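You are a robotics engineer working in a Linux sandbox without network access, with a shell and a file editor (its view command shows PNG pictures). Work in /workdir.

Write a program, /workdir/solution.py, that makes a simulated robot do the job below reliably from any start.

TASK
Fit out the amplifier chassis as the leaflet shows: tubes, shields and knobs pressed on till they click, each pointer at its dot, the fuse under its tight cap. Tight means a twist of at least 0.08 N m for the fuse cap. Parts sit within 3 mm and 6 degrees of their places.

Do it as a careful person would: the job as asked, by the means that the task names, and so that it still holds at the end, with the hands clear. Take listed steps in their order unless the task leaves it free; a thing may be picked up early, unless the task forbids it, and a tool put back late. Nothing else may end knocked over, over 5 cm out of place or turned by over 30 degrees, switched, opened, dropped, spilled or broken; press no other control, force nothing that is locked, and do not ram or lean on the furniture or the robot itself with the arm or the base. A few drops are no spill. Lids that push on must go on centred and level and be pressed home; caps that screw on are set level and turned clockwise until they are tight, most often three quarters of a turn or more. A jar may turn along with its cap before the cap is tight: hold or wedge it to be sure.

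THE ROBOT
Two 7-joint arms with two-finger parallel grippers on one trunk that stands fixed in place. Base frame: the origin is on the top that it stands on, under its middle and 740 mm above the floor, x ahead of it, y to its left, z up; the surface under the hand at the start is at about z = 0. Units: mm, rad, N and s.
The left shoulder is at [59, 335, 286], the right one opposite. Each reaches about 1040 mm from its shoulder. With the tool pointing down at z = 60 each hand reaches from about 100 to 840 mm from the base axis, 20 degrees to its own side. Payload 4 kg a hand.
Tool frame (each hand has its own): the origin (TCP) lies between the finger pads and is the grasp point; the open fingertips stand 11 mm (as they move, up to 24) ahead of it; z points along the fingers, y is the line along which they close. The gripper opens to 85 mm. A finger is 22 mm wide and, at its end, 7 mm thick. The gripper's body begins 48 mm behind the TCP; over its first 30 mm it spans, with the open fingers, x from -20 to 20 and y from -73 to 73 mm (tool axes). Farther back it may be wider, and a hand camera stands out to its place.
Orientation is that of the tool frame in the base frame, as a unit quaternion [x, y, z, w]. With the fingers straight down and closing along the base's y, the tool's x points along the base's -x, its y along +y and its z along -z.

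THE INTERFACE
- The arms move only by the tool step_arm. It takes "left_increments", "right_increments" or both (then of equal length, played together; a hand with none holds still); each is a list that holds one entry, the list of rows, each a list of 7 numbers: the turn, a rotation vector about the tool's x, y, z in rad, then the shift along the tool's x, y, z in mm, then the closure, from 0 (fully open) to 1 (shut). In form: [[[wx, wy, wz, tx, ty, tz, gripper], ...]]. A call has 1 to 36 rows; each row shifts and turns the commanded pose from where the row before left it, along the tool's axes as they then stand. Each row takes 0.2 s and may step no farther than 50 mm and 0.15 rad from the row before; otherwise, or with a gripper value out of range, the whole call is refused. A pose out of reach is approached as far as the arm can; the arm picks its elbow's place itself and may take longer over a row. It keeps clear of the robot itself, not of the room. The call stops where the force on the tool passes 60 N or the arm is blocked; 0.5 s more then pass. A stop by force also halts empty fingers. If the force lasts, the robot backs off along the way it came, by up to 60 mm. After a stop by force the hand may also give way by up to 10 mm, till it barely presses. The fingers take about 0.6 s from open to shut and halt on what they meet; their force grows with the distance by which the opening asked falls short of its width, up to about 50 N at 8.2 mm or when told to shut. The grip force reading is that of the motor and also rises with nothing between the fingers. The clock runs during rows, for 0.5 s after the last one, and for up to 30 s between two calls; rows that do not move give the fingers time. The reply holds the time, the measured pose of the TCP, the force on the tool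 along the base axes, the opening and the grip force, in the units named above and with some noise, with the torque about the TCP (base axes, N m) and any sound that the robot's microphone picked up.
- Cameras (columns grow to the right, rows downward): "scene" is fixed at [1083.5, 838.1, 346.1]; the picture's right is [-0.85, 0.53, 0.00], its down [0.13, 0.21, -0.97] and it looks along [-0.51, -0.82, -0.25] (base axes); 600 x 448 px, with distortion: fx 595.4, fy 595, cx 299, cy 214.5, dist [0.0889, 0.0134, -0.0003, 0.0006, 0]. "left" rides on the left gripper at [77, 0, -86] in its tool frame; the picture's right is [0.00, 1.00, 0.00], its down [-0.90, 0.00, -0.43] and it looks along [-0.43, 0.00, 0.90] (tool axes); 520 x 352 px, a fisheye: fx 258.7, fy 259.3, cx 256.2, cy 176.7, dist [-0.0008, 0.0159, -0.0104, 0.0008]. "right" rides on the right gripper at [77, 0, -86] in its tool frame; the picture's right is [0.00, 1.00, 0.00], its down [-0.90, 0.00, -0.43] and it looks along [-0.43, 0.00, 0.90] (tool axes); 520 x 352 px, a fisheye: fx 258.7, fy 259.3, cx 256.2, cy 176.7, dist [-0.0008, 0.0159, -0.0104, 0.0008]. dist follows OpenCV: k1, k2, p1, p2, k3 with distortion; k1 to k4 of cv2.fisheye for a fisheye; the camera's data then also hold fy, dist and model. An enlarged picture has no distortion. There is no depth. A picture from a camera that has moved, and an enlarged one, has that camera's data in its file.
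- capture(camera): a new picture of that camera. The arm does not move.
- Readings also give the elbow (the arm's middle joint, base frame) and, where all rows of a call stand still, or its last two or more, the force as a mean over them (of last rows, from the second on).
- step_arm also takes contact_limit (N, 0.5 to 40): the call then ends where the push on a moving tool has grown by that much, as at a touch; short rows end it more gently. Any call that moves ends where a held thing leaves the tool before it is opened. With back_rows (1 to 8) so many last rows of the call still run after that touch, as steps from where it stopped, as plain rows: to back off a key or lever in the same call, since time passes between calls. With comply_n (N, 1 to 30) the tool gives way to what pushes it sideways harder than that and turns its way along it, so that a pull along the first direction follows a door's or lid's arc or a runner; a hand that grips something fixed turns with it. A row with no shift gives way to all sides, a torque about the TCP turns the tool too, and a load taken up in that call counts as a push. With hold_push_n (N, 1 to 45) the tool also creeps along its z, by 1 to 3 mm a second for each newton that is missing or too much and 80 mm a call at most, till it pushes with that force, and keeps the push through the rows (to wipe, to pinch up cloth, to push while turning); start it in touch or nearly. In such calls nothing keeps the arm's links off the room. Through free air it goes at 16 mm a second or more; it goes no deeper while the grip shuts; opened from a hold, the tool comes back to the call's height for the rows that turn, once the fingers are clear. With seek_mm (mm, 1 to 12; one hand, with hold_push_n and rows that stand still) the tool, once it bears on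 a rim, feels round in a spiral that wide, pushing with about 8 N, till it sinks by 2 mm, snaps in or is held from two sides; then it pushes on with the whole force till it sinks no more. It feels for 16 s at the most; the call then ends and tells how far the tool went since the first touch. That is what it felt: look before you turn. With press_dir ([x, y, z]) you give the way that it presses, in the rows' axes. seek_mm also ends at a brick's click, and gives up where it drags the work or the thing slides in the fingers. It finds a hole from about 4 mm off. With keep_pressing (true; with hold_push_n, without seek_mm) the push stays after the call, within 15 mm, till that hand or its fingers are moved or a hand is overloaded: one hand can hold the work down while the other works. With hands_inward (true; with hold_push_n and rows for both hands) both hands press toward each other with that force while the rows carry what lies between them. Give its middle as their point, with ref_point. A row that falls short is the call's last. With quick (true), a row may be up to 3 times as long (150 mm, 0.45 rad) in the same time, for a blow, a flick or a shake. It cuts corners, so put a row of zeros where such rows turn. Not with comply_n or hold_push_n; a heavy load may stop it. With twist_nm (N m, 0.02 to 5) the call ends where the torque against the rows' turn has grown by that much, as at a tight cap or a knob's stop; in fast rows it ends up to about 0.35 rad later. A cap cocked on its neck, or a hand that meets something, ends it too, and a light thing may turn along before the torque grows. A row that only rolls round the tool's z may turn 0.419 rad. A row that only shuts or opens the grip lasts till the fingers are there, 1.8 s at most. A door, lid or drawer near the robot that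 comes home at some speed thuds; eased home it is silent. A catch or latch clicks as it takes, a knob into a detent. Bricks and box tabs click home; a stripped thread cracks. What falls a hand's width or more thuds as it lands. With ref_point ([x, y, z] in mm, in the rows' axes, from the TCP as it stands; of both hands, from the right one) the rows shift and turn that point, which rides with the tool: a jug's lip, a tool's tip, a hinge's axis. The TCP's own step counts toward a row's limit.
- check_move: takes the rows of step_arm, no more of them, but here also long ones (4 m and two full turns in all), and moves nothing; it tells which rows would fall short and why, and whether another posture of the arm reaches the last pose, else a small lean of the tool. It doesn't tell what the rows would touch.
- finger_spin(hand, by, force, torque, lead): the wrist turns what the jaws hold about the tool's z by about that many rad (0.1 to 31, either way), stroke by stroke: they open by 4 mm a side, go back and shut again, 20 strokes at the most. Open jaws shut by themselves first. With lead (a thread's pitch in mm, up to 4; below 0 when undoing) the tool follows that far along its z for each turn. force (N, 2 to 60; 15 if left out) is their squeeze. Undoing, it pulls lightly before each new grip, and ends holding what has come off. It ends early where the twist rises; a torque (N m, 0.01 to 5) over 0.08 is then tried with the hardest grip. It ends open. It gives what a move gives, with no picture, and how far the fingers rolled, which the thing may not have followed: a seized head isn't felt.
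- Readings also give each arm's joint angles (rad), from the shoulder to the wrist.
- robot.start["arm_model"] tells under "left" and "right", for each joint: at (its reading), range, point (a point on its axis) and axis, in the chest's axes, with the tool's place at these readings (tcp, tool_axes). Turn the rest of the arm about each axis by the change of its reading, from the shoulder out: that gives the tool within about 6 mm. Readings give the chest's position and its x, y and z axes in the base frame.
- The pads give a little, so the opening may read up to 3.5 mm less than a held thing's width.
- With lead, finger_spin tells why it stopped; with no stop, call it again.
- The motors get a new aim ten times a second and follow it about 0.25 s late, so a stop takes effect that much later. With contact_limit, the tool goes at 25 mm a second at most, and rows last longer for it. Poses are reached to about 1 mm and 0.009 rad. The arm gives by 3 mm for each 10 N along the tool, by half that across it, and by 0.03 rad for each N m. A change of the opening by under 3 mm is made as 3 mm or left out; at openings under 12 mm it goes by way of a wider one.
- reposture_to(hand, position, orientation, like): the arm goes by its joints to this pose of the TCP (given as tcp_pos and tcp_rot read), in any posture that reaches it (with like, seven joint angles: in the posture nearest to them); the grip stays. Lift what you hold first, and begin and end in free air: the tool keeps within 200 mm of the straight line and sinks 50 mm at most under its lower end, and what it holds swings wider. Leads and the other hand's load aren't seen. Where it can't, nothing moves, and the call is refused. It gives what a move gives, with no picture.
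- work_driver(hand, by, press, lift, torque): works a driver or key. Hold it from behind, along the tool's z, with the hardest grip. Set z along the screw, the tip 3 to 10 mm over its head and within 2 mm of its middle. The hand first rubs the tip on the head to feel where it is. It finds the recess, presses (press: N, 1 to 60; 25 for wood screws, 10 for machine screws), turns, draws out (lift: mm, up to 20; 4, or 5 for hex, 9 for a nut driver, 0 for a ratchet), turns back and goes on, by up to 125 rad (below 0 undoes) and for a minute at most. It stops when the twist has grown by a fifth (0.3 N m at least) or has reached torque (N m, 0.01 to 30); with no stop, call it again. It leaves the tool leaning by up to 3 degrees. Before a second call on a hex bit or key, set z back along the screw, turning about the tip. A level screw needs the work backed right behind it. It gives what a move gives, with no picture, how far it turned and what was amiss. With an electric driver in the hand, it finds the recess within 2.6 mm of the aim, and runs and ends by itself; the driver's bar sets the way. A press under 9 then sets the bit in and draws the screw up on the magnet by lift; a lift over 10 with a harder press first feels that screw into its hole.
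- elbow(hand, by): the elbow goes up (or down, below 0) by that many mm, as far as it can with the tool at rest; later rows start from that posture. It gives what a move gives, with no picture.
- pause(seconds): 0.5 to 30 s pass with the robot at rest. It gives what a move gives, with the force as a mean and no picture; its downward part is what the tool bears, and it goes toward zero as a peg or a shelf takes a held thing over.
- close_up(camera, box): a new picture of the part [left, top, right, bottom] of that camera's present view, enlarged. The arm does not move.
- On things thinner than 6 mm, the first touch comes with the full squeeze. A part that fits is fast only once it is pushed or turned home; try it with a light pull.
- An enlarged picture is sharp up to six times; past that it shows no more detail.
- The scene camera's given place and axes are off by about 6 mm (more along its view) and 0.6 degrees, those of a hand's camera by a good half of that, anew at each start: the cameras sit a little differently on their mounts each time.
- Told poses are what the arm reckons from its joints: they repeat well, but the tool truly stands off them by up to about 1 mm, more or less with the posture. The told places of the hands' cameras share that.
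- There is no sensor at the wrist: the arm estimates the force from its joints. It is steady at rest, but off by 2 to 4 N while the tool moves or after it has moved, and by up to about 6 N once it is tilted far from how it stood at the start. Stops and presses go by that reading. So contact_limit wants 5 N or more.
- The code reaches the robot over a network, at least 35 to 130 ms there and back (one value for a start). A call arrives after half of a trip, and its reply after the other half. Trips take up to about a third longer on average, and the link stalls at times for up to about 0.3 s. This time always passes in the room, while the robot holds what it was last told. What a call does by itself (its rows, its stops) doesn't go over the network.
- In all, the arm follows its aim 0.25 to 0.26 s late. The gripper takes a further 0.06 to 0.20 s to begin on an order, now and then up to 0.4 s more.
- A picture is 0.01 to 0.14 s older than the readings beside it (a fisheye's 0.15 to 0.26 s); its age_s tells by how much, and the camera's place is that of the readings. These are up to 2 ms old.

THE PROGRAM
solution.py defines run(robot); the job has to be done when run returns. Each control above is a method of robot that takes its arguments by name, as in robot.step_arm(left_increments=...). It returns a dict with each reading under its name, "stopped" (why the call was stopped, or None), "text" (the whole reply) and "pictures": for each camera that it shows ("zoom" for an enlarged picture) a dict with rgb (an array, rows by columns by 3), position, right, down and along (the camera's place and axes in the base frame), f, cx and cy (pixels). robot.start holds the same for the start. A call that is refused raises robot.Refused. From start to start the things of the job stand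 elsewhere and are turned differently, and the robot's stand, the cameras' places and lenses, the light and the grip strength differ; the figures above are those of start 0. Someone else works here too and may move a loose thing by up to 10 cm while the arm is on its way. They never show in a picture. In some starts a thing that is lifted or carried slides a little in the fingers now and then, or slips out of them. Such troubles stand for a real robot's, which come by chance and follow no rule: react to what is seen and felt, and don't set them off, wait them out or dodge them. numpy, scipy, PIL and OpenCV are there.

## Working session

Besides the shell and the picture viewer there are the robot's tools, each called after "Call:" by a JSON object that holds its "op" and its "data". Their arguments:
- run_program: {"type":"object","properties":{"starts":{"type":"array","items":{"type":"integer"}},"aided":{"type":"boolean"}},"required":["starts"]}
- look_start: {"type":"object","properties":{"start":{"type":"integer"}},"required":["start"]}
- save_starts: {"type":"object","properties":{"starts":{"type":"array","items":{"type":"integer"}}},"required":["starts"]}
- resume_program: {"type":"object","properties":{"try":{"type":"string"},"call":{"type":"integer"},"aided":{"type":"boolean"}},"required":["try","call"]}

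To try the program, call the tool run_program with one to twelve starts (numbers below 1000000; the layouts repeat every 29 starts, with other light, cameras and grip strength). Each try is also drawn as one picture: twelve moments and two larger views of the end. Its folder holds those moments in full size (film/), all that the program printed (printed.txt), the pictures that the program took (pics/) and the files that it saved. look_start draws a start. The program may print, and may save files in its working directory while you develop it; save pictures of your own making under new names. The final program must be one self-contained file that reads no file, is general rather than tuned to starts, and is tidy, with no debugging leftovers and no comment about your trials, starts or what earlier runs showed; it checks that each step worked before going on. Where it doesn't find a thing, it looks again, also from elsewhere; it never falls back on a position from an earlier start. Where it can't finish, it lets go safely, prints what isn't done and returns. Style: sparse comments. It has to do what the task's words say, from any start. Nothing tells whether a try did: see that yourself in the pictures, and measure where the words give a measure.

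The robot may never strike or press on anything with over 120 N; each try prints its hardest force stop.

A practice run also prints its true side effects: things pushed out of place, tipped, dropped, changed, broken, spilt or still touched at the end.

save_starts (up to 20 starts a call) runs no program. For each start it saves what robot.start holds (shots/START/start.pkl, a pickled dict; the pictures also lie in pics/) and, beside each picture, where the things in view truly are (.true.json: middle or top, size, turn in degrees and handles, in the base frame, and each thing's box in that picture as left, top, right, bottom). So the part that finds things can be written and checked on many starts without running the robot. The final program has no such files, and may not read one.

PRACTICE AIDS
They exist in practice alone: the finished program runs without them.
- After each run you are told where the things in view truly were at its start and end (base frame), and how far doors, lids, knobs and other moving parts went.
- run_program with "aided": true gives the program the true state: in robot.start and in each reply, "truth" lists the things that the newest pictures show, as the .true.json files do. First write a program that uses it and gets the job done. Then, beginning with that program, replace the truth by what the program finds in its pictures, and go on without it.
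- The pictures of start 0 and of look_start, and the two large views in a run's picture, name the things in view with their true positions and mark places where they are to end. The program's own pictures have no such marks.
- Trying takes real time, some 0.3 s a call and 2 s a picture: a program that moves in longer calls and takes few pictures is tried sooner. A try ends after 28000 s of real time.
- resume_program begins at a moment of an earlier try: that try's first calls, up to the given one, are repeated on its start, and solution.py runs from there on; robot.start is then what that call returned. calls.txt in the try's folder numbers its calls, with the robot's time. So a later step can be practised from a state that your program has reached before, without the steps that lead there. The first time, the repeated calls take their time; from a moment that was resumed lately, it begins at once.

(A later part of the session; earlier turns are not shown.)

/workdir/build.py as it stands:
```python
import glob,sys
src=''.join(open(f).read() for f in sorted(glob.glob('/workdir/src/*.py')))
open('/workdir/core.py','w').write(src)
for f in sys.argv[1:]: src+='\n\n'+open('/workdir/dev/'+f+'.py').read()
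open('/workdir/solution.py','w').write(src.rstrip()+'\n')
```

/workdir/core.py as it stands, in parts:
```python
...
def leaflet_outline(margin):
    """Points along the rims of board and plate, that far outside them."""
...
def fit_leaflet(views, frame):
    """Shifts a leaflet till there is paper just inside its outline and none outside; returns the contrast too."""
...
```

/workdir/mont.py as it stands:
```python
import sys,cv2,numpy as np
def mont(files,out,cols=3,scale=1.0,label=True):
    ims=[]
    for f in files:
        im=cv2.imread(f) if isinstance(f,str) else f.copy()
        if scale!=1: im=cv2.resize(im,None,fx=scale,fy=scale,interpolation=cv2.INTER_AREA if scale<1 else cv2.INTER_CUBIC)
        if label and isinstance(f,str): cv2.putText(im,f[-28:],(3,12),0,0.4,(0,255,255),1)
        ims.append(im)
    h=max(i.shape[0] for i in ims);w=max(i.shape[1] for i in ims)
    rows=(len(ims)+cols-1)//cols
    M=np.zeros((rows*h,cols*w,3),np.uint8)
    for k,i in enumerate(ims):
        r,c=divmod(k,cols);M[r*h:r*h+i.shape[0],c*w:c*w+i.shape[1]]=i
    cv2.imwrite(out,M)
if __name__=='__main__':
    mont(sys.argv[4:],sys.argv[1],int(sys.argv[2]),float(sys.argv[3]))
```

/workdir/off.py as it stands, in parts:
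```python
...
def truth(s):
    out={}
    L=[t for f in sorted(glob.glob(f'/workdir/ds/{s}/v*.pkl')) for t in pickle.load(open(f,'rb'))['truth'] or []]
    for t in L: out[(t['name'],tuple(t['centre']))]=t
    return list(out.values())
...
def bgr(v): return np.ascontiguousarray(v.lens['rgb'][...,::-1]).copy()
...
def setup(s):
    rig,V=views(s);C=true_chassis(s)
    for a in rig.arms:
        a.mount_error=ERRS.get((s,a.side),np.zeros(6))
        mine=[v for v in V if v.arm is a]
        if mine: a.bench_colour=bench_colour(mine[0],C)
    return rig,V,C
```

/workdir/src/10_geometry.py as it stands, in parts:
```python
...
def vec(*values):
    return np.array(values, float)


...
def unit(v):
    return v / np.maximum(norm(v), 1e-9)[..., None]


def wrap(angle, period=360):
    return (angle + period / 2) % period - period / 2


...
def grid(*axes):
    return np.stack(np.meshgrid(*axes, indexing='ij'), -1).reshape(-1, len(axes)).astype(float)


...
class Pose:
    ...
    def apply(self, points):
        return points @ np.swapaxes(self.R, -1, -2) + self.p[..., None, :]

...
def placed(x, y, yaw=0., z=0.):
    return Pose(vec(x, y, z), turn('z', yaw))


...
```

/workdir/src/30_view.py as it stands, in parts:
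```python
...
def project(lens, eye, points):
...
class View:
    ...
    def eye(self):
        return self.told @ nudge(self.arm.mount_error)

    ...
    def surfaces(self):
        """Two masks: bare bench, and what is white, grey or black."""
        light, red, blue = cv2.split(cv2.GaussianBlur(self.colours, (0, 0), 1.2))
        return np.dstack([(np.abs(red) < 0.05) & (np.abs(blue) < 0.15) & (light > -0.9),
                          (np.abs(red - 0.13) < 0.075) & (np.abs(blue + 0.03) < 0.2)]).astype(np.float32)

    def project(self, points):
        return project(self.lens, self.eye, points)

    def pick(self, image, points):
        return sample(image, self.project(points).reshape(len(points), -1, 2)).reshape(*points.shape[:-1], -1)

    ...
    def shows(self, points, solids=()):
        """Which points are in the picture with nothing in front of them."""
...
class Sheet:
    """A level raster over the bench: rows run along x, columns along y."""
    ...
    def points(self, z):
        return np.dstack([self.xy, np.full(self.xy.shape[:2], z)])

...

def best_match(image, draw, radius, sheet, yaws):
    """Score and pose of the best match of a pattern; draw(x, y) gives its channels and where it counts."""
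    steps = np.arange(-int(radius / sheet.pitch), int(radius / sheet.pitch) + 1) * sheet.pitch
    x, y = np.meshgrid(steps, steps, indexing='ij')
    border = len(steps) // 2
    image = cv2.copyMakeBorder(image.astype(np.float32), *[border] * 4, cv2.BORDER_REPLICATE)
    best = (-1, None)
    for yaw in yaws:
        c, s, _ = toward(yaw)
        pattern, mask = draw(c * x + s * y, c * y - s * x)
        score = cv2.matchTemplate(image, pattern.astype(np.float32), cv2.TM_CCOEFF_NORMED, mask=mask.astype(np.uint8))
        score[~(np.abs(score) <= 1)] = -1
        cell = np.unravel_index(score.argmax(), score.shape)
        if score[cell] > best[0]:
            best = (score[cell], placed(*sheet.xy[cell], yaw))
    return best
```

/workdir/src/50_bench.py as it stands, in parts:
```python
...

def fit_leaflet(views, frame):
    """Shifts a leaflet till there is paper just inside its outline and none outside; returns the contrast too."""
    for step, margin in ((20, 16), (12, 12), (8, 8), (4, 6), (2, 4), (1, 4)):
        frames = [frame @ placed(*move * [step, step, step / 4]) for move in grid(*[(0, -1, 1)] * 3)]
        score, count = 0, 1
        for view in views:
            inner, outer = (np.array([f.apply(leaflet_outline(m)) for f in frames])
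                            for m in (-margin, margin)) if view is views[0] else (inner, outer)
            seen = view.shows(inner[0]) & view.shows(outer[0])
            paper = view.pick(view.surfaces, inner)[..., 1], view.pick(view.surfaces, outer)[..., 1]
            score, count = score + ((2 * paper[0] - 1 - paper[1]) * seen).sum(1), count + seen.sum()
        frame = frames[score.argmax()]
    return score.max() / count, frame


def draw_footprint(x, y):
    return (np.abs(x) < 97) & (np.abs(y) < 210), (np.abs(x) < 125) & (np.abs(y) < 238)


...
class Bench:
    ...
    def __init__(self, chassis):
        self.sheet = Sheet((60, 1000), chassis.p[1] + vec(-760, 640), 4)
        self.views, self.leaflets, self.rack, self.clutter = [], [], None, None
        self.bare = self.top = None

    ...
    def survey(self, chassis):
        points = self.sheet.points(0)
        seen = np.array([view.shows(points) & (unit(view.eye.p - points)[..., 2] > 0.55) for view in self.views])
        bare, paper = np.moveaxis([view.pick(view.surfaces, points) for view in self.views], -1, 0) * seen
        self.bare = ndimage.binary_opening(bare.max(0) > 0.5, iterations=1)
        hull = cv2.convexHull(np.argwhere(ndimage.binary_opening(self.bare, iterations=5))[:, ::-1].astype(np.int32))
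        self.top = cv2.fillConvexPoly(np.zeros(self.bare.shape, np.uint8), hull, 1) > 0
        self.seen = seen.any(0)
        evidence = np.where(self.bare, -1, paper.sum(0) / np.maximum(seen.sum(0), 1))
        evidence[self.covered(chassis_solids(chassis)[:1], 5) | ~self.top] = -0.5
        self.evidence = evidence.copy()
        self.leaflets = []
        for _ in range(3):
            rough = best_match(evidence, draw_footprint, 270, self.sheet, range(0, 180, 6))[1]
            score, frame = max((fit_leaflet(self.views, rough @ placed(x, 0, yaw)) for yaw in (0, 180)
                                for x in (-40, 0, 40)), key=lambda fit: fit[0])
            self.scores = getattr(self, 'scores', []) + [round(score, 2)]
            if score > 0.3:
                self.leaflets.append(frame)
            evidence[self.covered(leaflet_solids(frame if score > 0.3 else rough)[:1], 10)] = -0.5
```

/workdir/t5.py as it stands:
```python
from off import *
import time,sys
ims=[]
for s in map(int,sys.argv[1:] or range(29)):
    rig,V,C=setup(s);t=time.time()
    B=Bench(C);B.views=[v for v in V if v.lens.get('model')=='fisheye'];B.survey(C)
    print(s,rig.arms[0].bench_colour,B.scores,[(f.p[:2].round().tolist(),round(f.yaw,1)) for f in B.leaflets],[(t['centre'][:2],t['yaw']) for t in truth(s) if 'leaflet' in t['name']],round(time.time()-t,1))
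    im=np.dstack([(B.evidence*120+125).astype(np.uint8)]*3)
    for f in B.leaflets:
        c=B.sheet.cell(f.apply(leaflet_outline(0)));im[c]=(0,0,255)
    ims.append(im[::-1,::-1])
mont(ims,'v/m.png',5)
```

View /workdir/v/m.png

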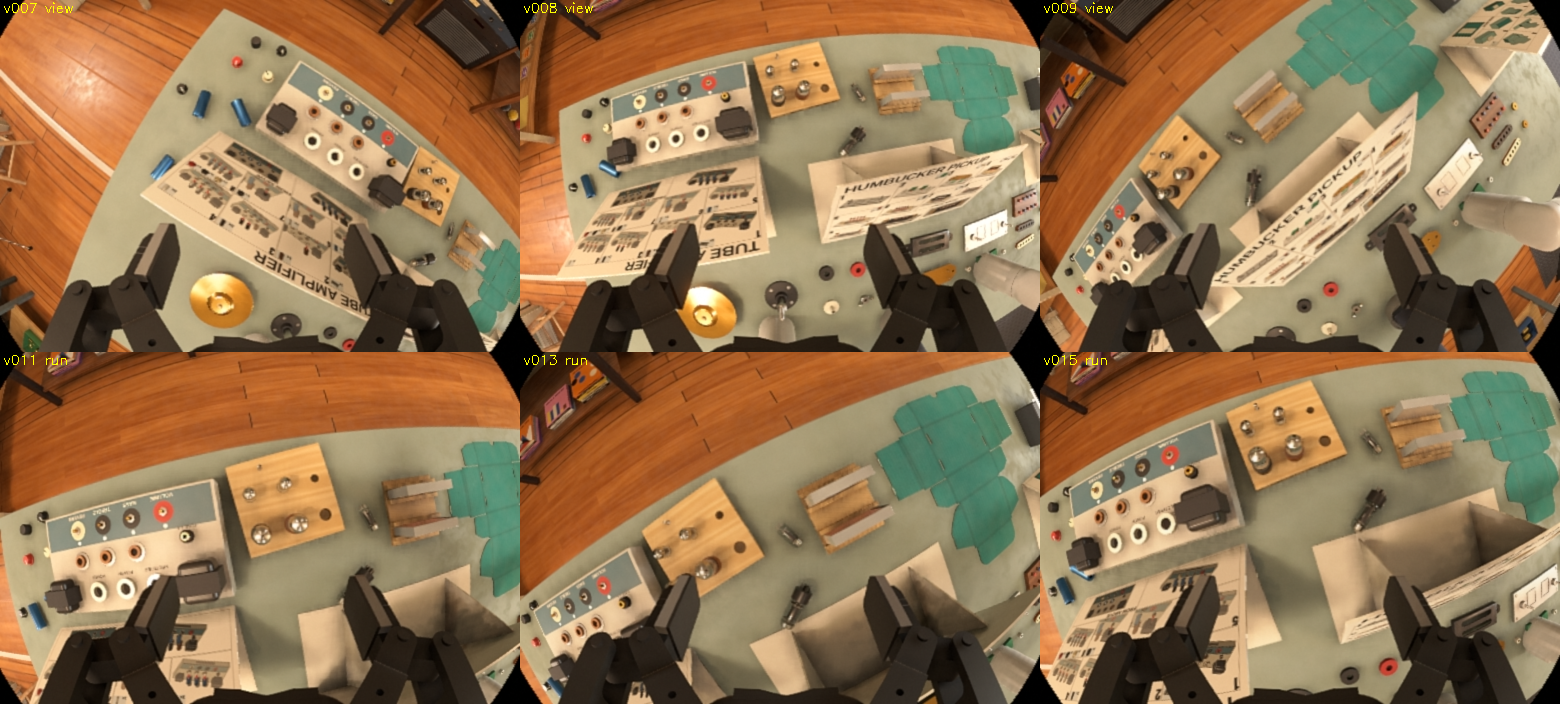

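```bash
cd /workdir && cat > t6.py <<'E'
from off import *
import sys
ims=[]
for s in map(int,sys.argv[1:] or range(29)):
    rig,V,C=setup(s)
    V=[v for v in V if v.lens.get('model')=='fisheye']
    for v in (V[-5],V[-1]):
        light, red, blue = cv2.split(cv2.GaussianBlur(v.colours, (0, 0), 1.2))
        im=np.dstack([np.clip(128+light*200,0,255),np.clip(128+red*800,0,255),np.clip(128+blue*400,0,255)]).astype(np.uint8)
        ims+= [bgr(v)]+[np.dstack([im[...,k]]*3) for k in range(3)]
mont(ims[0:4]+ims[8:12]+ims[16:20]+ims[24:28],'v/m.png',4,0.8)
E
python3 t6.py 2 6 14 17
```

```text
(no output)
```

View /workdir/v/m.png

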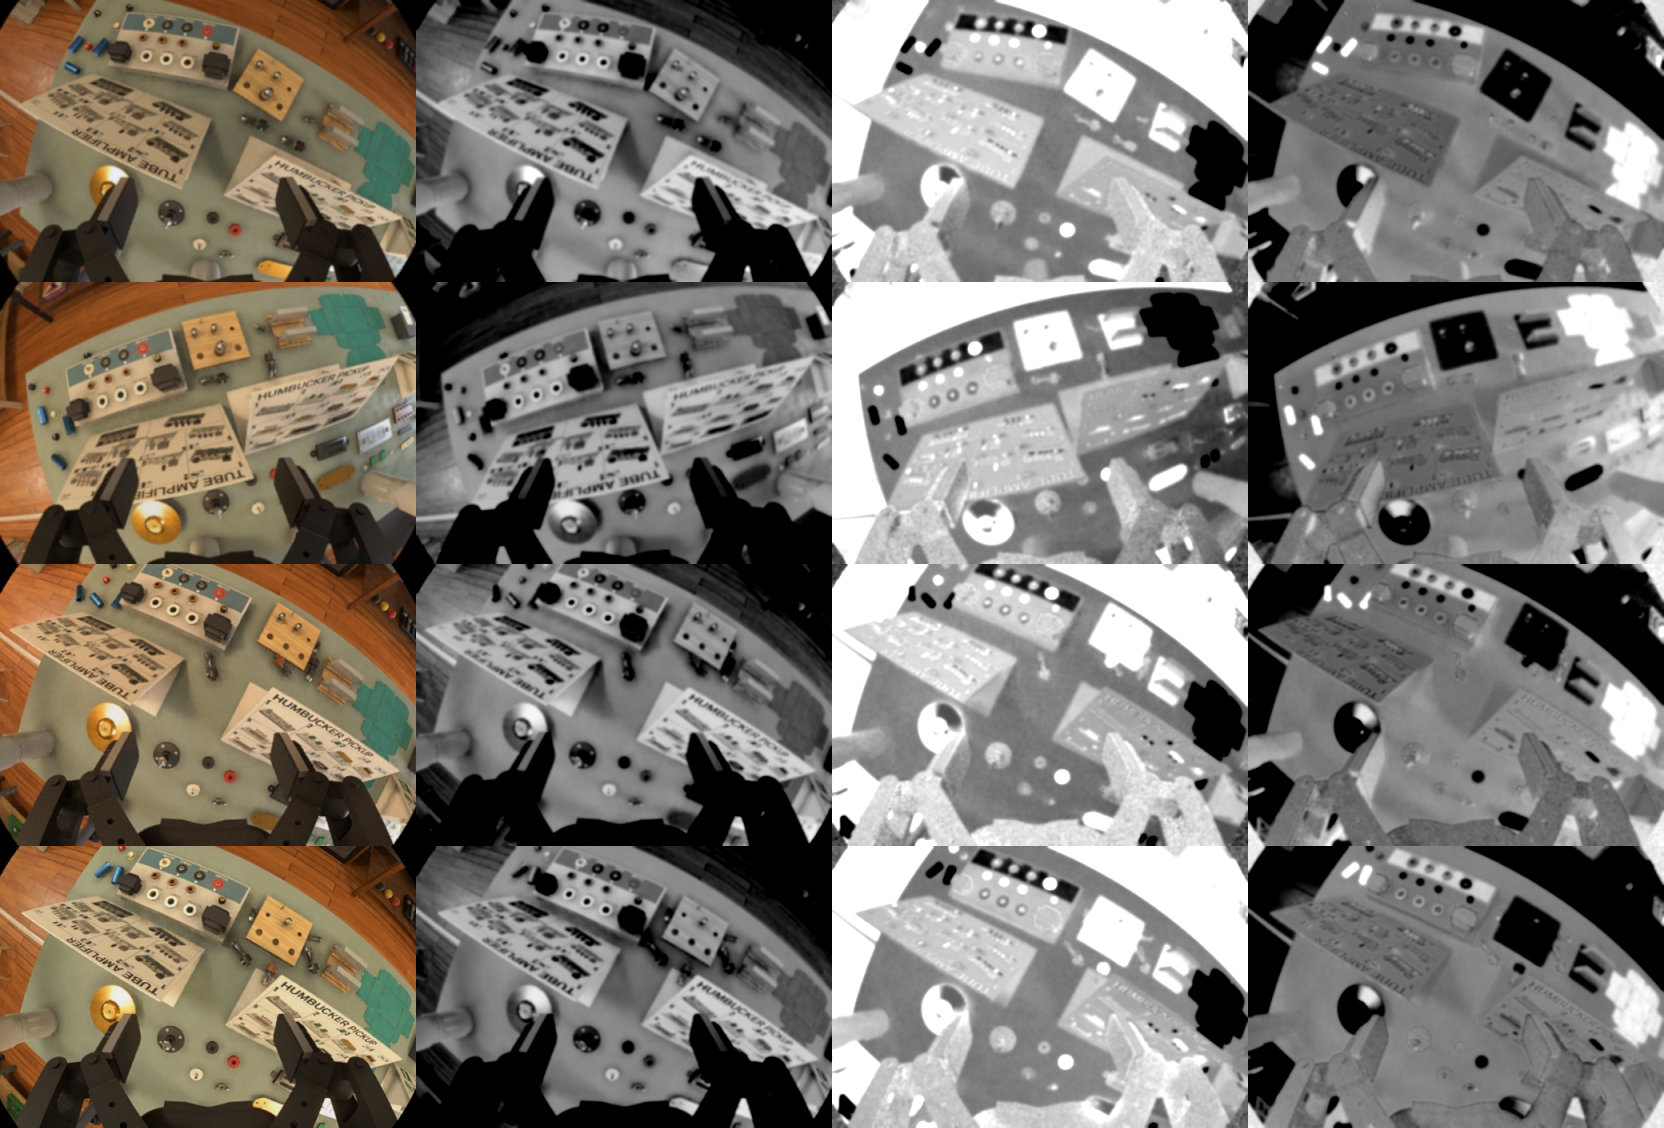

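```bash
cd /workdir && python3 - <<'E'
import re
p='src/30_view.py';s=open(p).read()
s=s.replace('''        return np.dstack([(np.abs(red) < 0.05) & (np.abs(blue) < 0.15) & (light > -0.9),
                          (np.abs(red - 0.13) < 0.075) & (np.abs(blue + 0.03) < 0.2)]).astype(np.float32)
''','''        tint = red + 0.35 * blue
        bench = (np.abs(tint) < 0.042) & (np.abs(blue - 0.04) < 0.2) & (np.abs(light + 0.25) < 0.65)
        return np.dstack([bench, ~bench & (np.abs(tint - 0.1) < 0.1) & (np.abs(blue) < 0.23)]).astype(np.float32)
''')
s=s.replace("def best_match(image, draw, radius, sheet, yaws):","def best_match(image, draw, radius, sheet, yaws, method=cv2.TM_CCOEFF_NORMED):")
s=s.replace("pattern.astype(np.float32), cv2.TM_CCOEFF_NORMED, mask","pattern.astype(np.float32), method, mask")
open(p,'w').write(s)
p='src/50_bench.py';s=open(p).read()
s=s.replace('''    return (np.abs(x) < 97) & (np.abs(y) < 210), (np.abs(x) < 125) & (np.abs(y) < 238)
''','''    beyond = np.maximum(np.abs(x) - 97, np.abs(y) - 210)
    return np.where(beyond < 0, 1, -1) / (beyond < 24).sum(), beyond < 24
''')
s=s.replace("range(0, 180, 6))[1]","range(0, 180, 6), cv2.TM_CCORR)[1]")
s=s.replace("score > 0.3","score > 0.1")
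s=s.replace("10)] = -0.5","10)] = -1")
open(p,'w').write(s)
E
python3 build.py && time python3 t5.py
```

```text
0 [ 4.97  0.08 -0.31] [np.float64(0.53), np.float64(0.47), np.float64(0.25)] [([422.0, -479.0], np.float64(-0.0)), ([404.0, 79.0], np.float64(-179.5)), ([52.0, -250.0], np.float64(-36.3))] [] 3.0
1 [ 4.97  0.09 -0.31] [np.float64(0.41), np.float64(0.4), np.float64(-0.44)] [([375.0, -29.0], np.float64(-0.2)), ([409.0, 494.0], np.float64(-177.8))] [] 2.7
2 [ 4.91  0.08 -0.33] [np.float64(0.47), np.float64(0.5), np.float64(0.14)] [([424.0, -478.0], np.float64(-0.3)), ([419.0, 61.0], np.float64(-178.2)), ([54.0, -257.0], np.float64(-37.0))] [([424.0, -480.0], -90.0)] 2.7
3 [ 4.8   0.06 -0.29] [np.float64(0.45), np.float64(0.61), np.float64(-0.01)] [([373.0, 22.0], np.float64(-0.5)), ([349.0, 573.0], np.float64(179.8))] [([347.0, 570.0], 90.0)] 2.7
4 [ 5.1   0.   -0.21] [np.float64(0.38), np.float64(0.31), np.float64(-0.17)] [([472.0, -430.0], np.float64(-0.5)), ([460.0, 11.0], np.float64(179.0))] [] 2.7
5 [ 4.96 -0.05 -0.13] [np.float64(0.46), np.float64(0.5), np.float64(-0.61)] [([421.0, -473.0], np.float64(-0.2)), ([424.0, 48.0], np.float64(179.5))] [] 2.7
6 [ 4.99  0.07 -0.31] [np.float64(0.39), np.float64(0.49), np.float64(-0.09)] [([426.0, -77.0], np.float64(-0.3)), ([410.0, 371.0], np.float64(176.5))] [([407.0, 370.0], 87.0), ([424.0, -80.0], -90.0)] 2.4
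7 [ 5.    0.02 -0.24] [np.float64(0.39), np.float64(0.47), np.float64(-0.07)] [([472.0, -431.0], np.float64(0.0)), ([452.0, 95.0], np.float64(-179.0))] [([474.0, -430.0], -90.0)] 2.6
8 [ 4.96  0.1  -0.32] [np.float64(0.41), np.float64(0.6), np.float64(0.1)] [([425.0, -81.0], np.float64(-0.2)), ([400.0, 470.0], np.float64(179.8))] [([396.0, 470.0], 90.0)] 2.6
9 [ 4.99  0.04 -0.24] [np.float64(0.45), np.float64(0.56), np.float64(-0.5)] [([421.0, -131.0], np.float64(-0.2)), ([418.0, 401.0], np.float64(174.2))] [] 2.7
10 [ 5.01  0.07 -0.28] [np.float64(0.47), np.float64(0.49), np.float64(0.04)] [([423.0, -480.0], np.float64(-0.5)), ([398.0, 70.0], np.float64(-179.8))] [] 2.8
11 [ 4.95  0.06 -0.31] [np.float64(0.45), np.float64(0.39), np.float64(-0.08)] [([473.0, -427.0], np.float64(-0.5)), ([455.0, 107.0], np.float64(179.2))] [] 2.7
12 [ 4.93  0.06 -0.28] [np.float64(0.37), np.float64(0.41), np.float64(-0.57)] [([421.0, -478.0], np.float64(-0.5)), ([401.0, 81.0], np.float64(-179.0))] [([424.0, -480.0], -90.0)] 2.6
13 [ 5.01  0.04 -0.27] [np.float64(0.42), np.float64(0.54), np.float64(0.17)] [([422.0, -80.0], np.float64(-0.5)), ([398.0, 482.0], np.float64(179.8)), ([168.0, 432.0], np.float64(173.5))] [] 2.6
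14 [ 4.81  0.06 -0.28] [np.float64(0.42), np.float64(0.13), np.float64(-0.64)] [([449.0, 195.0], np.float64(-179.5)), ([478.0, -427.0], np.float64(-179.5))] [] 3.0
15 [ 4.85  0.07 -0.29] [np.float64(0.47), np.float64(0.47), np.float64(-0.13)] [([373.0, -30.0], np.float64(-0.5)), ([362.0, 550.0], np.float64(177.5))] [] 2.7
16 [ 5.02  0.07 -0.28] [np.float64(0.24), np.float64(0.27), np.float64(0.07)] [([424.0, -481.0], np.float64(-0.5)), ([398.0, 72.0], np.float64(-179.8))] [] 2.7
17 [ 5.06  0.03 -0.25] [np.float64(0.36), np.float64(0.18), np.float64(-0.12)] [([449.0, 148.0], np.float64(-179.8)), ([475.0, -430.0], np.float64(180.0))] [] 2.9
18 [ 4.95  0.1  -0.34] [np.float64(0.46), np.float64(0.43), np.float64(-0.55)] [([424.0, -479.0], np.float64(-0.5)), ([402.0, 69.0], np.float64(178.2))] [] 3.0
19 [ 5.09  0.04 -0.25] [np.float64(0.41), np.float64(0.56), np.float64(0.14)] [([425.0, -130.0], np.float64(-0.5)), ([402.0, 418.0], np.float64(179.8)), ([183.0, 386.0], np.float64(169.0))] [([398.0, 418.0], 90.0), ([424.0, -130.0], -90.0)] 2.7
20 [ 5.06  0.04 -0.26] [np.float64(0.46), np.float64(0.46), np.float64(-0.1)] [([473.0, -429.0], np.float64(0.0)), ([454.0, 119.0], np.float64(-179.0))] [] 2.8
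21 [ 4.88  0.07 -0.29] [np.float64(0.51), np.float64(0.49), np.float64(0.21)] [([424.0, -480.0], np.float64(-0.2)), ([410.0, 68.0], np.float64(-179.8)), ([54.0, -253.0], np.float64(-37.8))] [] 2.7
22 [ 4.88 -0.03 -0.18] [np.float64(0.47), np.float64(0.44), np.float64(-0.11)] [([449.0, 122.0], np.float64(-179.8)), ([471.0, -429.0], np.float64(-0.3))] [] 2.7
23 [ 4.93  0.04 -0.29] [np.float64(0.45), np.float64(0.64), np.float64(-0.45)] [([473.0, -81.0], np.float64(-0.3)), ([460.0, 476.0], np.float64(177.8))] [] 2.6
24 [ 4.76  0.07 -0.31] [np.float64(0.48), np.float64(0.45), np.float64(-0.55)] [([425.0, -476.0], np.float64(-0.2)), ([409.0, 95.0], np.float64(179.5))] [] 3.0
25 [ 4.87 -0.02 -0.18] [np.float64(0.43), np.float64(0.42), np.float64(-0.18)] [([420.0, -478.0], np.float64(-0.3)), ([396.0, 69.0], np.float64(180.0))] [([423.0, -480.0], -90.0)] 2.4
26 [ 4.88  0.08 -0.29] [np.float64(0.44), np.float64(0.62), np.float64(0.43)] [([372.0, -29.0], np.float64(-0.2)), ([347.0, 520.0], np.float64(179.8)), ([205.0, 546.0], np.float64(170.5))] [([347.0, 520.0], 90.0)] 2.6
27 [ 4.94  0.09 -0.32] [np.float64(0.46), np.float64(0.55), np.float64(-0.09)] [([376.0, -30.0], np.float64(-0.3)), ([350.0, 554.0], np.float64(-179.0))] [([349.0, 550.0], 91.0), ([374.0, -30.0], -90.0)] 3.6
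28 [ 4.7   0.02 -0.19] [np.float64(0.41), np.float64(0.6), np.float64(0.22)] [([371.0, 23.0], np.float64(-0.3)), ([348.0, 570.0], np.float64(179.8)), ([221.0, 563.0], np.float64(6.8))] [] 2.6
real	1m26.379s
user	1m20.463s
sys	0m0.859s
```

```bash
cd /workdir && cat > t6.py <<'E'
from off import *
import sys
ims=[]
for s in map(int,sys.argv[1:] or range(29)):
    rig,V,C=setup(s)
    V=[v for v in V if v.lens.get('model')=='fisheye']
    for yaw in (0,180):
        sc,f=fit_leaflet(V,placed(474,-430,yaw));print(s,yaw,sc,f.p,f.yaw)
    for v in V[-5:-1]:
        im=(bgr(v)*0.5).astype(np.uint8);im[...,1]+=(v.surfaces[...,0]*100).astype(np.uint8);im[...,2]+=(v.surfaces[...,1]*100).astype(np.uint8)
        for q in v.project(placed(474,-430,0).apply(leaflet_outline(0))): cv2.circle(im,tuple(int(x) for x in q),1,(255,255,0),-1)
        ims.append(im)
mont(ims,'v/m.png',4,0.8)
E
python3 t6.py 14 17 16
```

```text
14 0 0.007379958618721461 [ 475.99 -427.      0.  ] 0.7500000000000001
14 180 0.12710556402439024 [ 478.03 -427.      0.  ] -179.5
17 0 0.15138841711956522 [ 476. -428.    0.] -0.25
17 180 0.17846792194700462 [ 474.58 -429.06    0.  ] 180.0
16 0 -0.32057601686507936 [ 427.76 -463.83    0.  ] 4.25
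16 180 -0.3297935267857143 [ 426.33 -456.87    0.  ] 177.75
```

View /workdir/v/m.png

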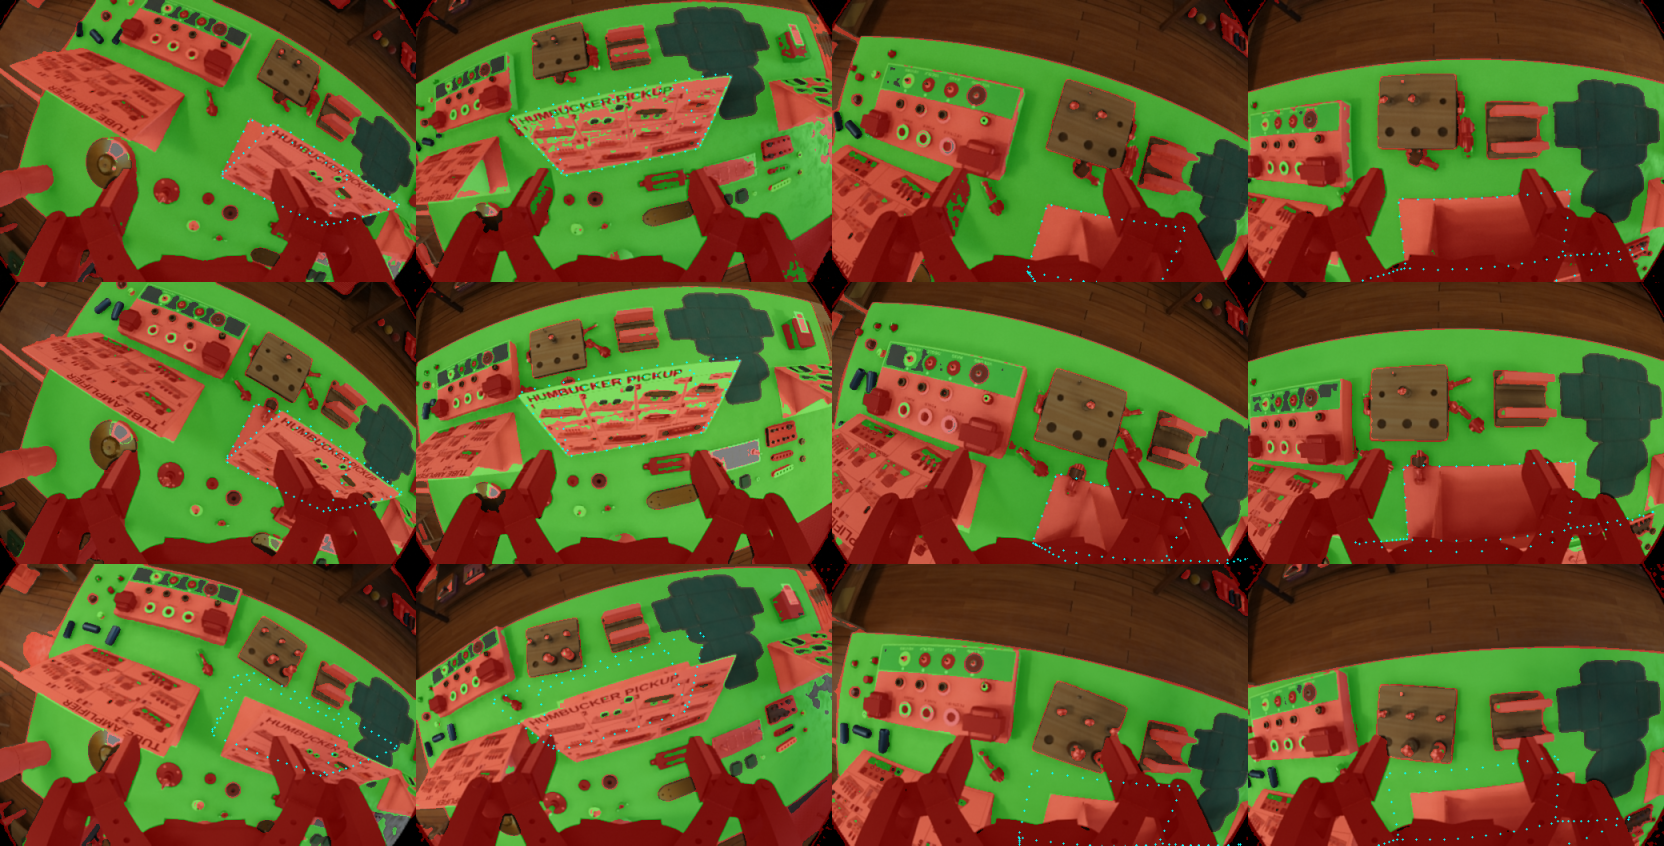

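```bash
cd /workdir && python3 - <<'E'
p='src/30_view.py';s=open(p).read()
s=s.replace('''        tint = red + 0.35 * blue
        bench = (np.abs(tint) < 0.042) & (np.abs(blue - 0.04) < 0.2) & (np.abs(light + 0.25) < 0.65)
''','''        tint = red + 0.35 * blue + 0.25 * np.maximum(light - 0.15, 0)
        bench = (np.abs(tint) < 0.042) & (np.abs(blue - 0.02) < 0.18) & (light > -0.9)
''')
s=s.replace("(np.abs(tint - 0.1) < 0.1)","(np.abs(tint - 0.12) < 0.12)")
open(p,'w').write(s)
p='src/50_bench.py';s=open(p).read()
a=s.index('def fit_leaflet');b=s.index('def draw_footprint')
s=s[:a]+'''def fit_leaflet(views, frame):
    """Shifts a leaflet till there is paper just inside its outline and none outside; returns the contrast too."""
    for step, margin in ((20, 16), (12, 12), (8, 8), (4, 6), (2, 4), (1, 4), (0, 9)):
        frames = [frame @ placed(*move * [step, step, step / 4]) for move in grid(*[(0, -1, 1)] * 3)]
        inner, outer = (np.array([f.apply(outline) for f in frames]) for outline in map(leaflet_outline, (-margin, margin)))
        score, count = 0, 30
        for view in views:
            seen = view.shows(inner[0]) & view.shows(outer[0])
            inside, outside = (view.pick(view.surfaces, points)[..., 1] for points in (inner, outer))
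            score, count = score + ((2 * inside - 1 - outside) * seen).sum(1), count + seen.sum()
        frame = frames[score.argmax()]
    return score.max() / count, frame


'''+s[b:]
s=s.replace("self.scores = getattr(self, 'scores', []) + [round(score, 2)]","self.scores = getattr(self, 'scores', []) + [float(round(score, 2))]")
s=s.replace("Sheet((60, 1000)","Sheet((200, 1000)")
s=s.replace('''            score, frame = max((fit_leaflet(self.views, rough @ placed(x, 0, yaw)) for yaw in (0, 180)
                                for x in (-40, 0, 40)), key=lambda fit: fit[0])
''','''            fits=[fit_leaflet(self.views, rough @ placed(x, 0, yaw)) for yaw in (0, 180) for x in (-40, 0, 40)]
            score, frame = max(fits, key=lambda fit: fit[0])
            self.other = getattr(self, 'other', []) + [float(round(max(f[0] for f in fits if abs(wrap(f[1].yaw-frame.yaw))>90), 2))]
''')
open(p,'w').write(s)
p='t5.py';s=open(p).read()
s=s.replace("rig.arms[0].bench_colour,B.scores","B.scores,B.other").replace("round(f.yaw,1)","round(f.yaw)").replace(",[(t['centre'][:2],t['yaw']) for t in truth(s) if 'leaflet' in t['name']]","")
open(p,'w').write(s)
E
python3 build.py && time python3 t5.py
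```

```text
0 [0.58, 0.51, -0.11] [0.45, 0.29, -0.17] [([422.0, -480.0], 0), ([404.0, 79.0], -180)] 1.8
1 [0.55, 0.52, 0.02] [0.28, 0.26, -0.03] [([373.0, -28.0], -1), ([409.0, 494.0], -178)] 1.7
2 [0.5, 0.57, -0.54] [0.37, 0.31, -0.57] [([424.0, -479.0], -1), ([419.0, 59.0], -178)] 1.9
3 [0.55, 0.54, 0.07] [0.25, 0.34, 0.01] [([373.0, 22.0], 0), ([349.0, 573.0], 180)] 1.8
4 [0.42, 0.54, -0.07] [0.34, 0.21, -0.14] [([472.0, -431.0], 0), ([461.0, 15.0], 180)] 1.7
5 [0.55, 0.58, -0.5] [0.4, 0.3, -0.61] [([420.0, -473.0], 0), ([424.0, 48.0], 180)] 1.8
6 [0.5, 0.5, -0.01] [0.28, 0.21, -0.05] [([426.0, -78.0], 0), ([410.0, 372.0], 177)] 1.8
7 [0.49, 0.56, -0.02] [0.35, 0.28, -0.04] [([472.0, -431.0], 0), ([451.0, 95.0], -179)] 1.8
8 [0.51, 0.5, 0.04] [0.29, 0.31, 0.02] [([425.0, -80.0], 0), ([400.0, 472.0], 180)] 1.8
9 [0.57, 0.5, -0.42] [0.29, 0.34, -0.45] [([421.0, -131.0], 0), ([418.0, 403.0], 174)] 1.7
10 [0.59, 0.54, -0.12] [0.42, 0.32, -0.17] [([423.0, -480.0], 0), ([398.0, 70.0], -180)] 1.7
11 [0.46, 0.5, -0.04] [0.4, 0.29, -0.06] [([473.0, -427.0], 0), ([453.0, 107.0], 179)] 1.8
12 [0.51, 0.5, -0.06] [0.37, 0.23, -0.13] [([422.0, -478.0], 0), ([400.0, 80.0], -179)] 1.7
13 [0.57, 0.49, 0.06] [0.34, 0.27, 0.04] [([421.0, -80.0], 0), ([398.0, 482.0], 180)] 1.7
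14 [0.53, 0.49, -0.73] [0.35, 0.37, -0.77] [([449.0, 194.0], -180), ([475.0, -431.0], 0)] 1.6
15 [0.56, 0.5, -0.59] [0.31, 0.23, -0.68] [([372.0, -30.0], 0), ([363.0, 548.0], 177)] 1.8
16 [0.5, 0.47, -0.13] [0.3, 0.27, -0.16] [([423.0, -481.0], 0), ([399.0, 69.0], 179)] 1.8
17 [0.43, 0.49, -0.22] [0.37, 0.29, -0.23] [([474.0, -430.0], 1), ([450.0, 147.0], 180)] 1.8
18 [0.55, 0.54, -0.09] [0.43, 0.28, -0.2] [([423.0, -480.0], 0), ([402.0, 69.0], 178)] 1.8
19 [0.53, 0.47, 0.08] [0.28, 0.3, 0.01] [([425.0, -127.0], 0), ([401.0, 418.0], 180)] 1.8
20 [0.55, 0.55, -0.06] [0.43, 0.37, -0.1] [([473.0, -430.0], 0), ([454.0, 119.0], -179)] 1.8
21 [0.53, 0.51, -0.04] [0.4, 0.23, -0.16] [([423.0, -479.0], 0), ([410.0, 68.0], 180)] 1.8
22 [0.52, 0.53, -0.1] [0.33, 0.38, -0.12] [([449.0, 121.0], 180), ([471.0, -429.0], 0)] 1.8
23 [0.57, 0.6, -0.4] [0.29, 0.29, -0.52] [([472.0, -81.0], 0), ([459.0, 476.0], 178)] 1.8
24 [0.61, 0.49, -0.48] [0.45, 0.26, -0.61] [([424.0, -476.0], 0), ([409.0, 94.0], 180)] 1.8
25 [0.53, 0.5, -0.04] [0.37, 0.21, -0.07] [([420.0, -479.0], 0), ([396.0, 71.0], 180)] 1.8
26 [0.48, 0.48, 0.09] [0.3, 0.27, 0.03] [([372.0, -29.0], 0), ([347.0, 520.0], 180)] 1.9
27 [0.53, 0.4, -0.43] [0.25, 0.22, -0.51] [([374.0, -29.0], -1), ([350.0, 554.0], -179)] 1.7
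28 [0.54, 0.58, 0.15] [0.35, 0.32, 0.11] [([370.0, 23.0], 0), ([348.0, 570.0], 180), ([281.0, 572.0], -3)] 1.7
real	0m57.256s
user	0m55.673s
sys	0m0.437s
```

```bash
cd /workdir && sed -i 's/score > 0.1/score > 0.27/' src/50_bench.py && python3 build.py && cat > t7.py <<'E'
from off import *
import sys
want=sys.argv[1];lying=int(sys.argv[2]);ims=[]
for s in range(29):
    rig,V,C=setup(s)
    Z=[v for v in V if v.lens.get('model')!='fisheye']
    for t in truth(s):
        if want not in t['name']: continue
        c=np.array(t['centre'])
        if (c[2]<20)!=lying: continue
        ok=[v for v in Z if v.shows(c+grid((-45,45),(-45,45),[0])).all()]
        if not ok: continue
        v=max(ok,key=lambda v:unit(v.eye.p-c)[2])
        sh=Sheet(c[0]+vec(-60,60),c[1]+vec(-60,60),0.6)
        im=v.pick(v.lens['rgb'],sh.points(c[2]))[::-1,::-1,::-1].copy()
        cv2.putText(im,f"{s} {t['name'][:4]}",(2,12),0,0.4,(0,255,255),1);ims.append(im)
mont(ims[:int(sys.argv[3])],'v/m.png',8)
print(len(ims))
E
python3 t7.py ' tube' 1 48
```

```text
88
```

View /workdir/v/m.png

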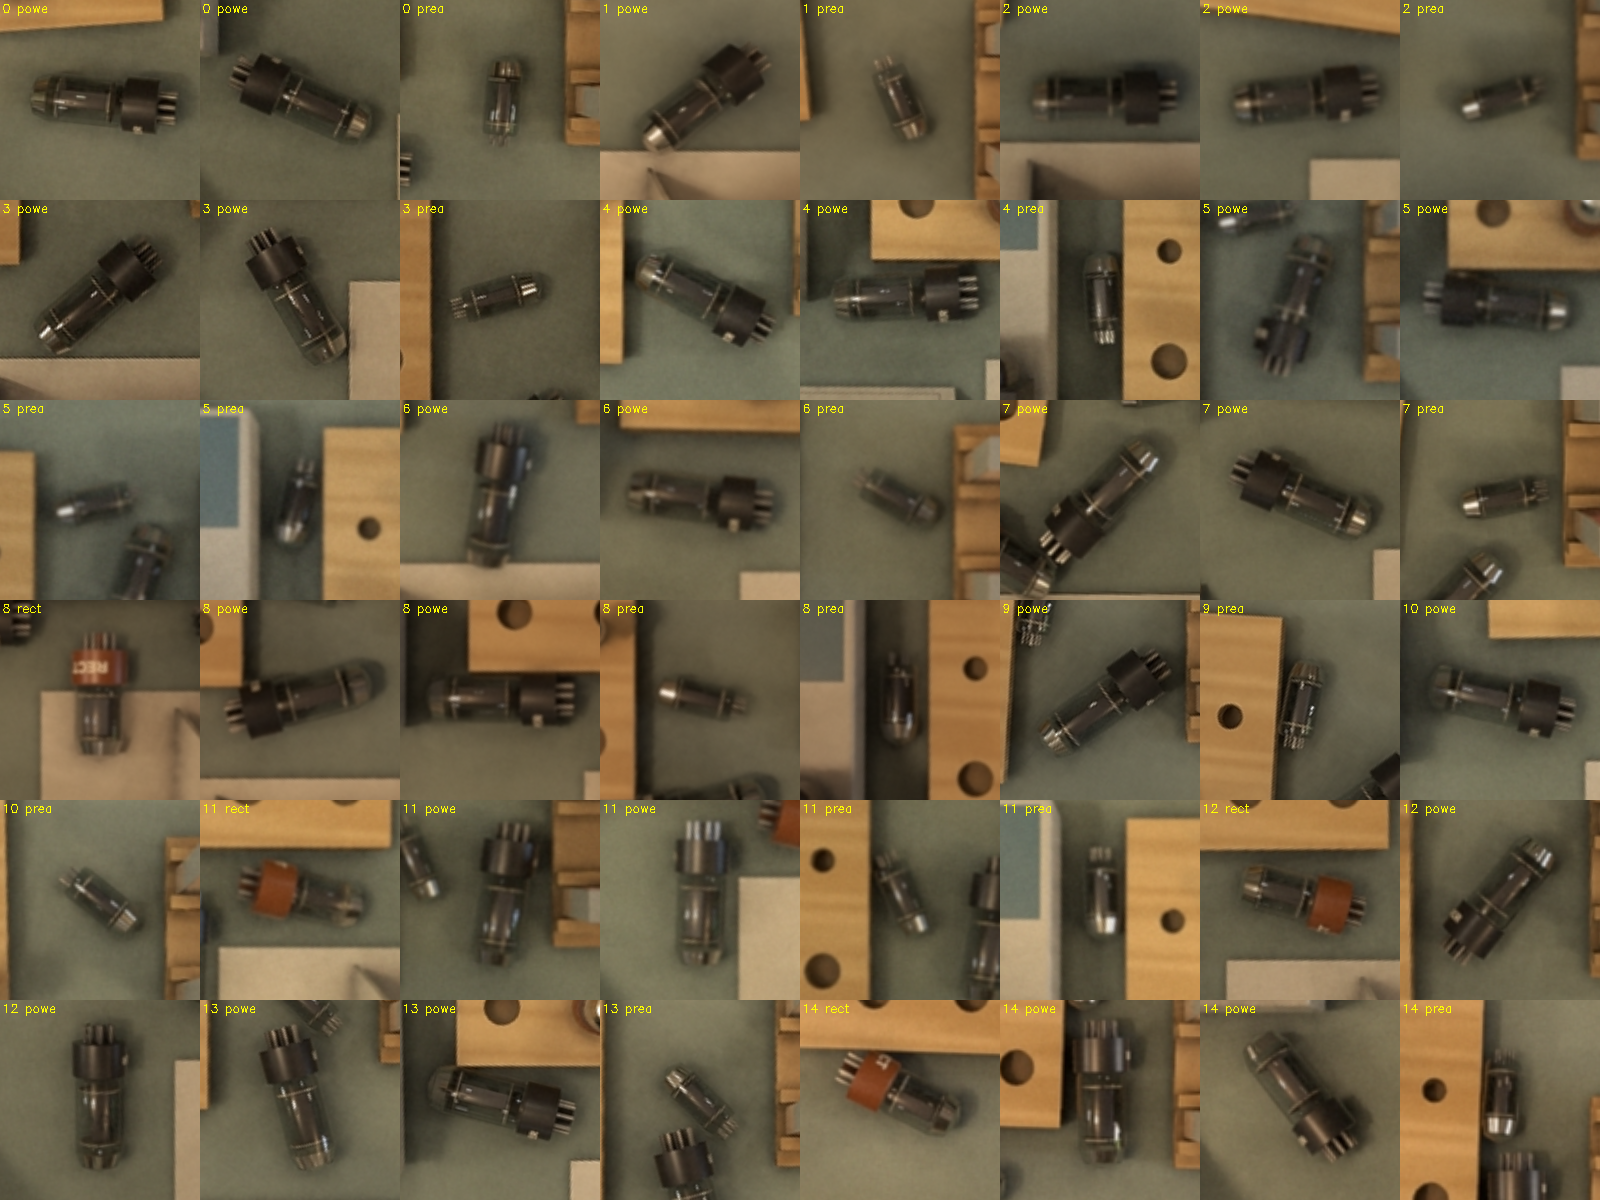

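```bash
cd /workdir && cat > t7.py <<'E'
from off import *
import sys
ims=[];k=0
for s in range(0,29,3):
    rig,V,C=setup(s)
    Z=[v for v in V if v.lens.get('model')!='fisheye']
    done=set()
    for t in sorted(truth(s),key=lambda t:t['name']):
        c=np.array(t['centre'])
        if not any(w in t['name'] for w in ('knob','cap','shield','fuse',' tube')) or (' tube' in t['name'] and c[2]<20): continue
        key=(t['name'],c[2]>20)
        if key in done: continue
        done.add(key)
        ok=[v for v in Z if v.shows(c+grid((-25,25),(-25,25),[0])).all()]
        if not ok: continue
        v=ok[(k:=k+1)%len(ok)]
        sh=Sheet(c[0]+vec(-39,39),c[1]+vec(-39,39),0.6)
        im=v.pick(v.lens['rgb'],sh.points(c[2]))[::-1,::-1,::-1].copy()
        cv2.putText(im,f"{s} {t['name'][:6]}",(2,12),0,0.4,(0,255,255),1);ims.append((key,im))
ims.sort(key=lambda x:x[0])
mont([i for _,i in ims],'v/m.png',12)
print(len(ims))
E
python3 t7.py
```

```text
79
```

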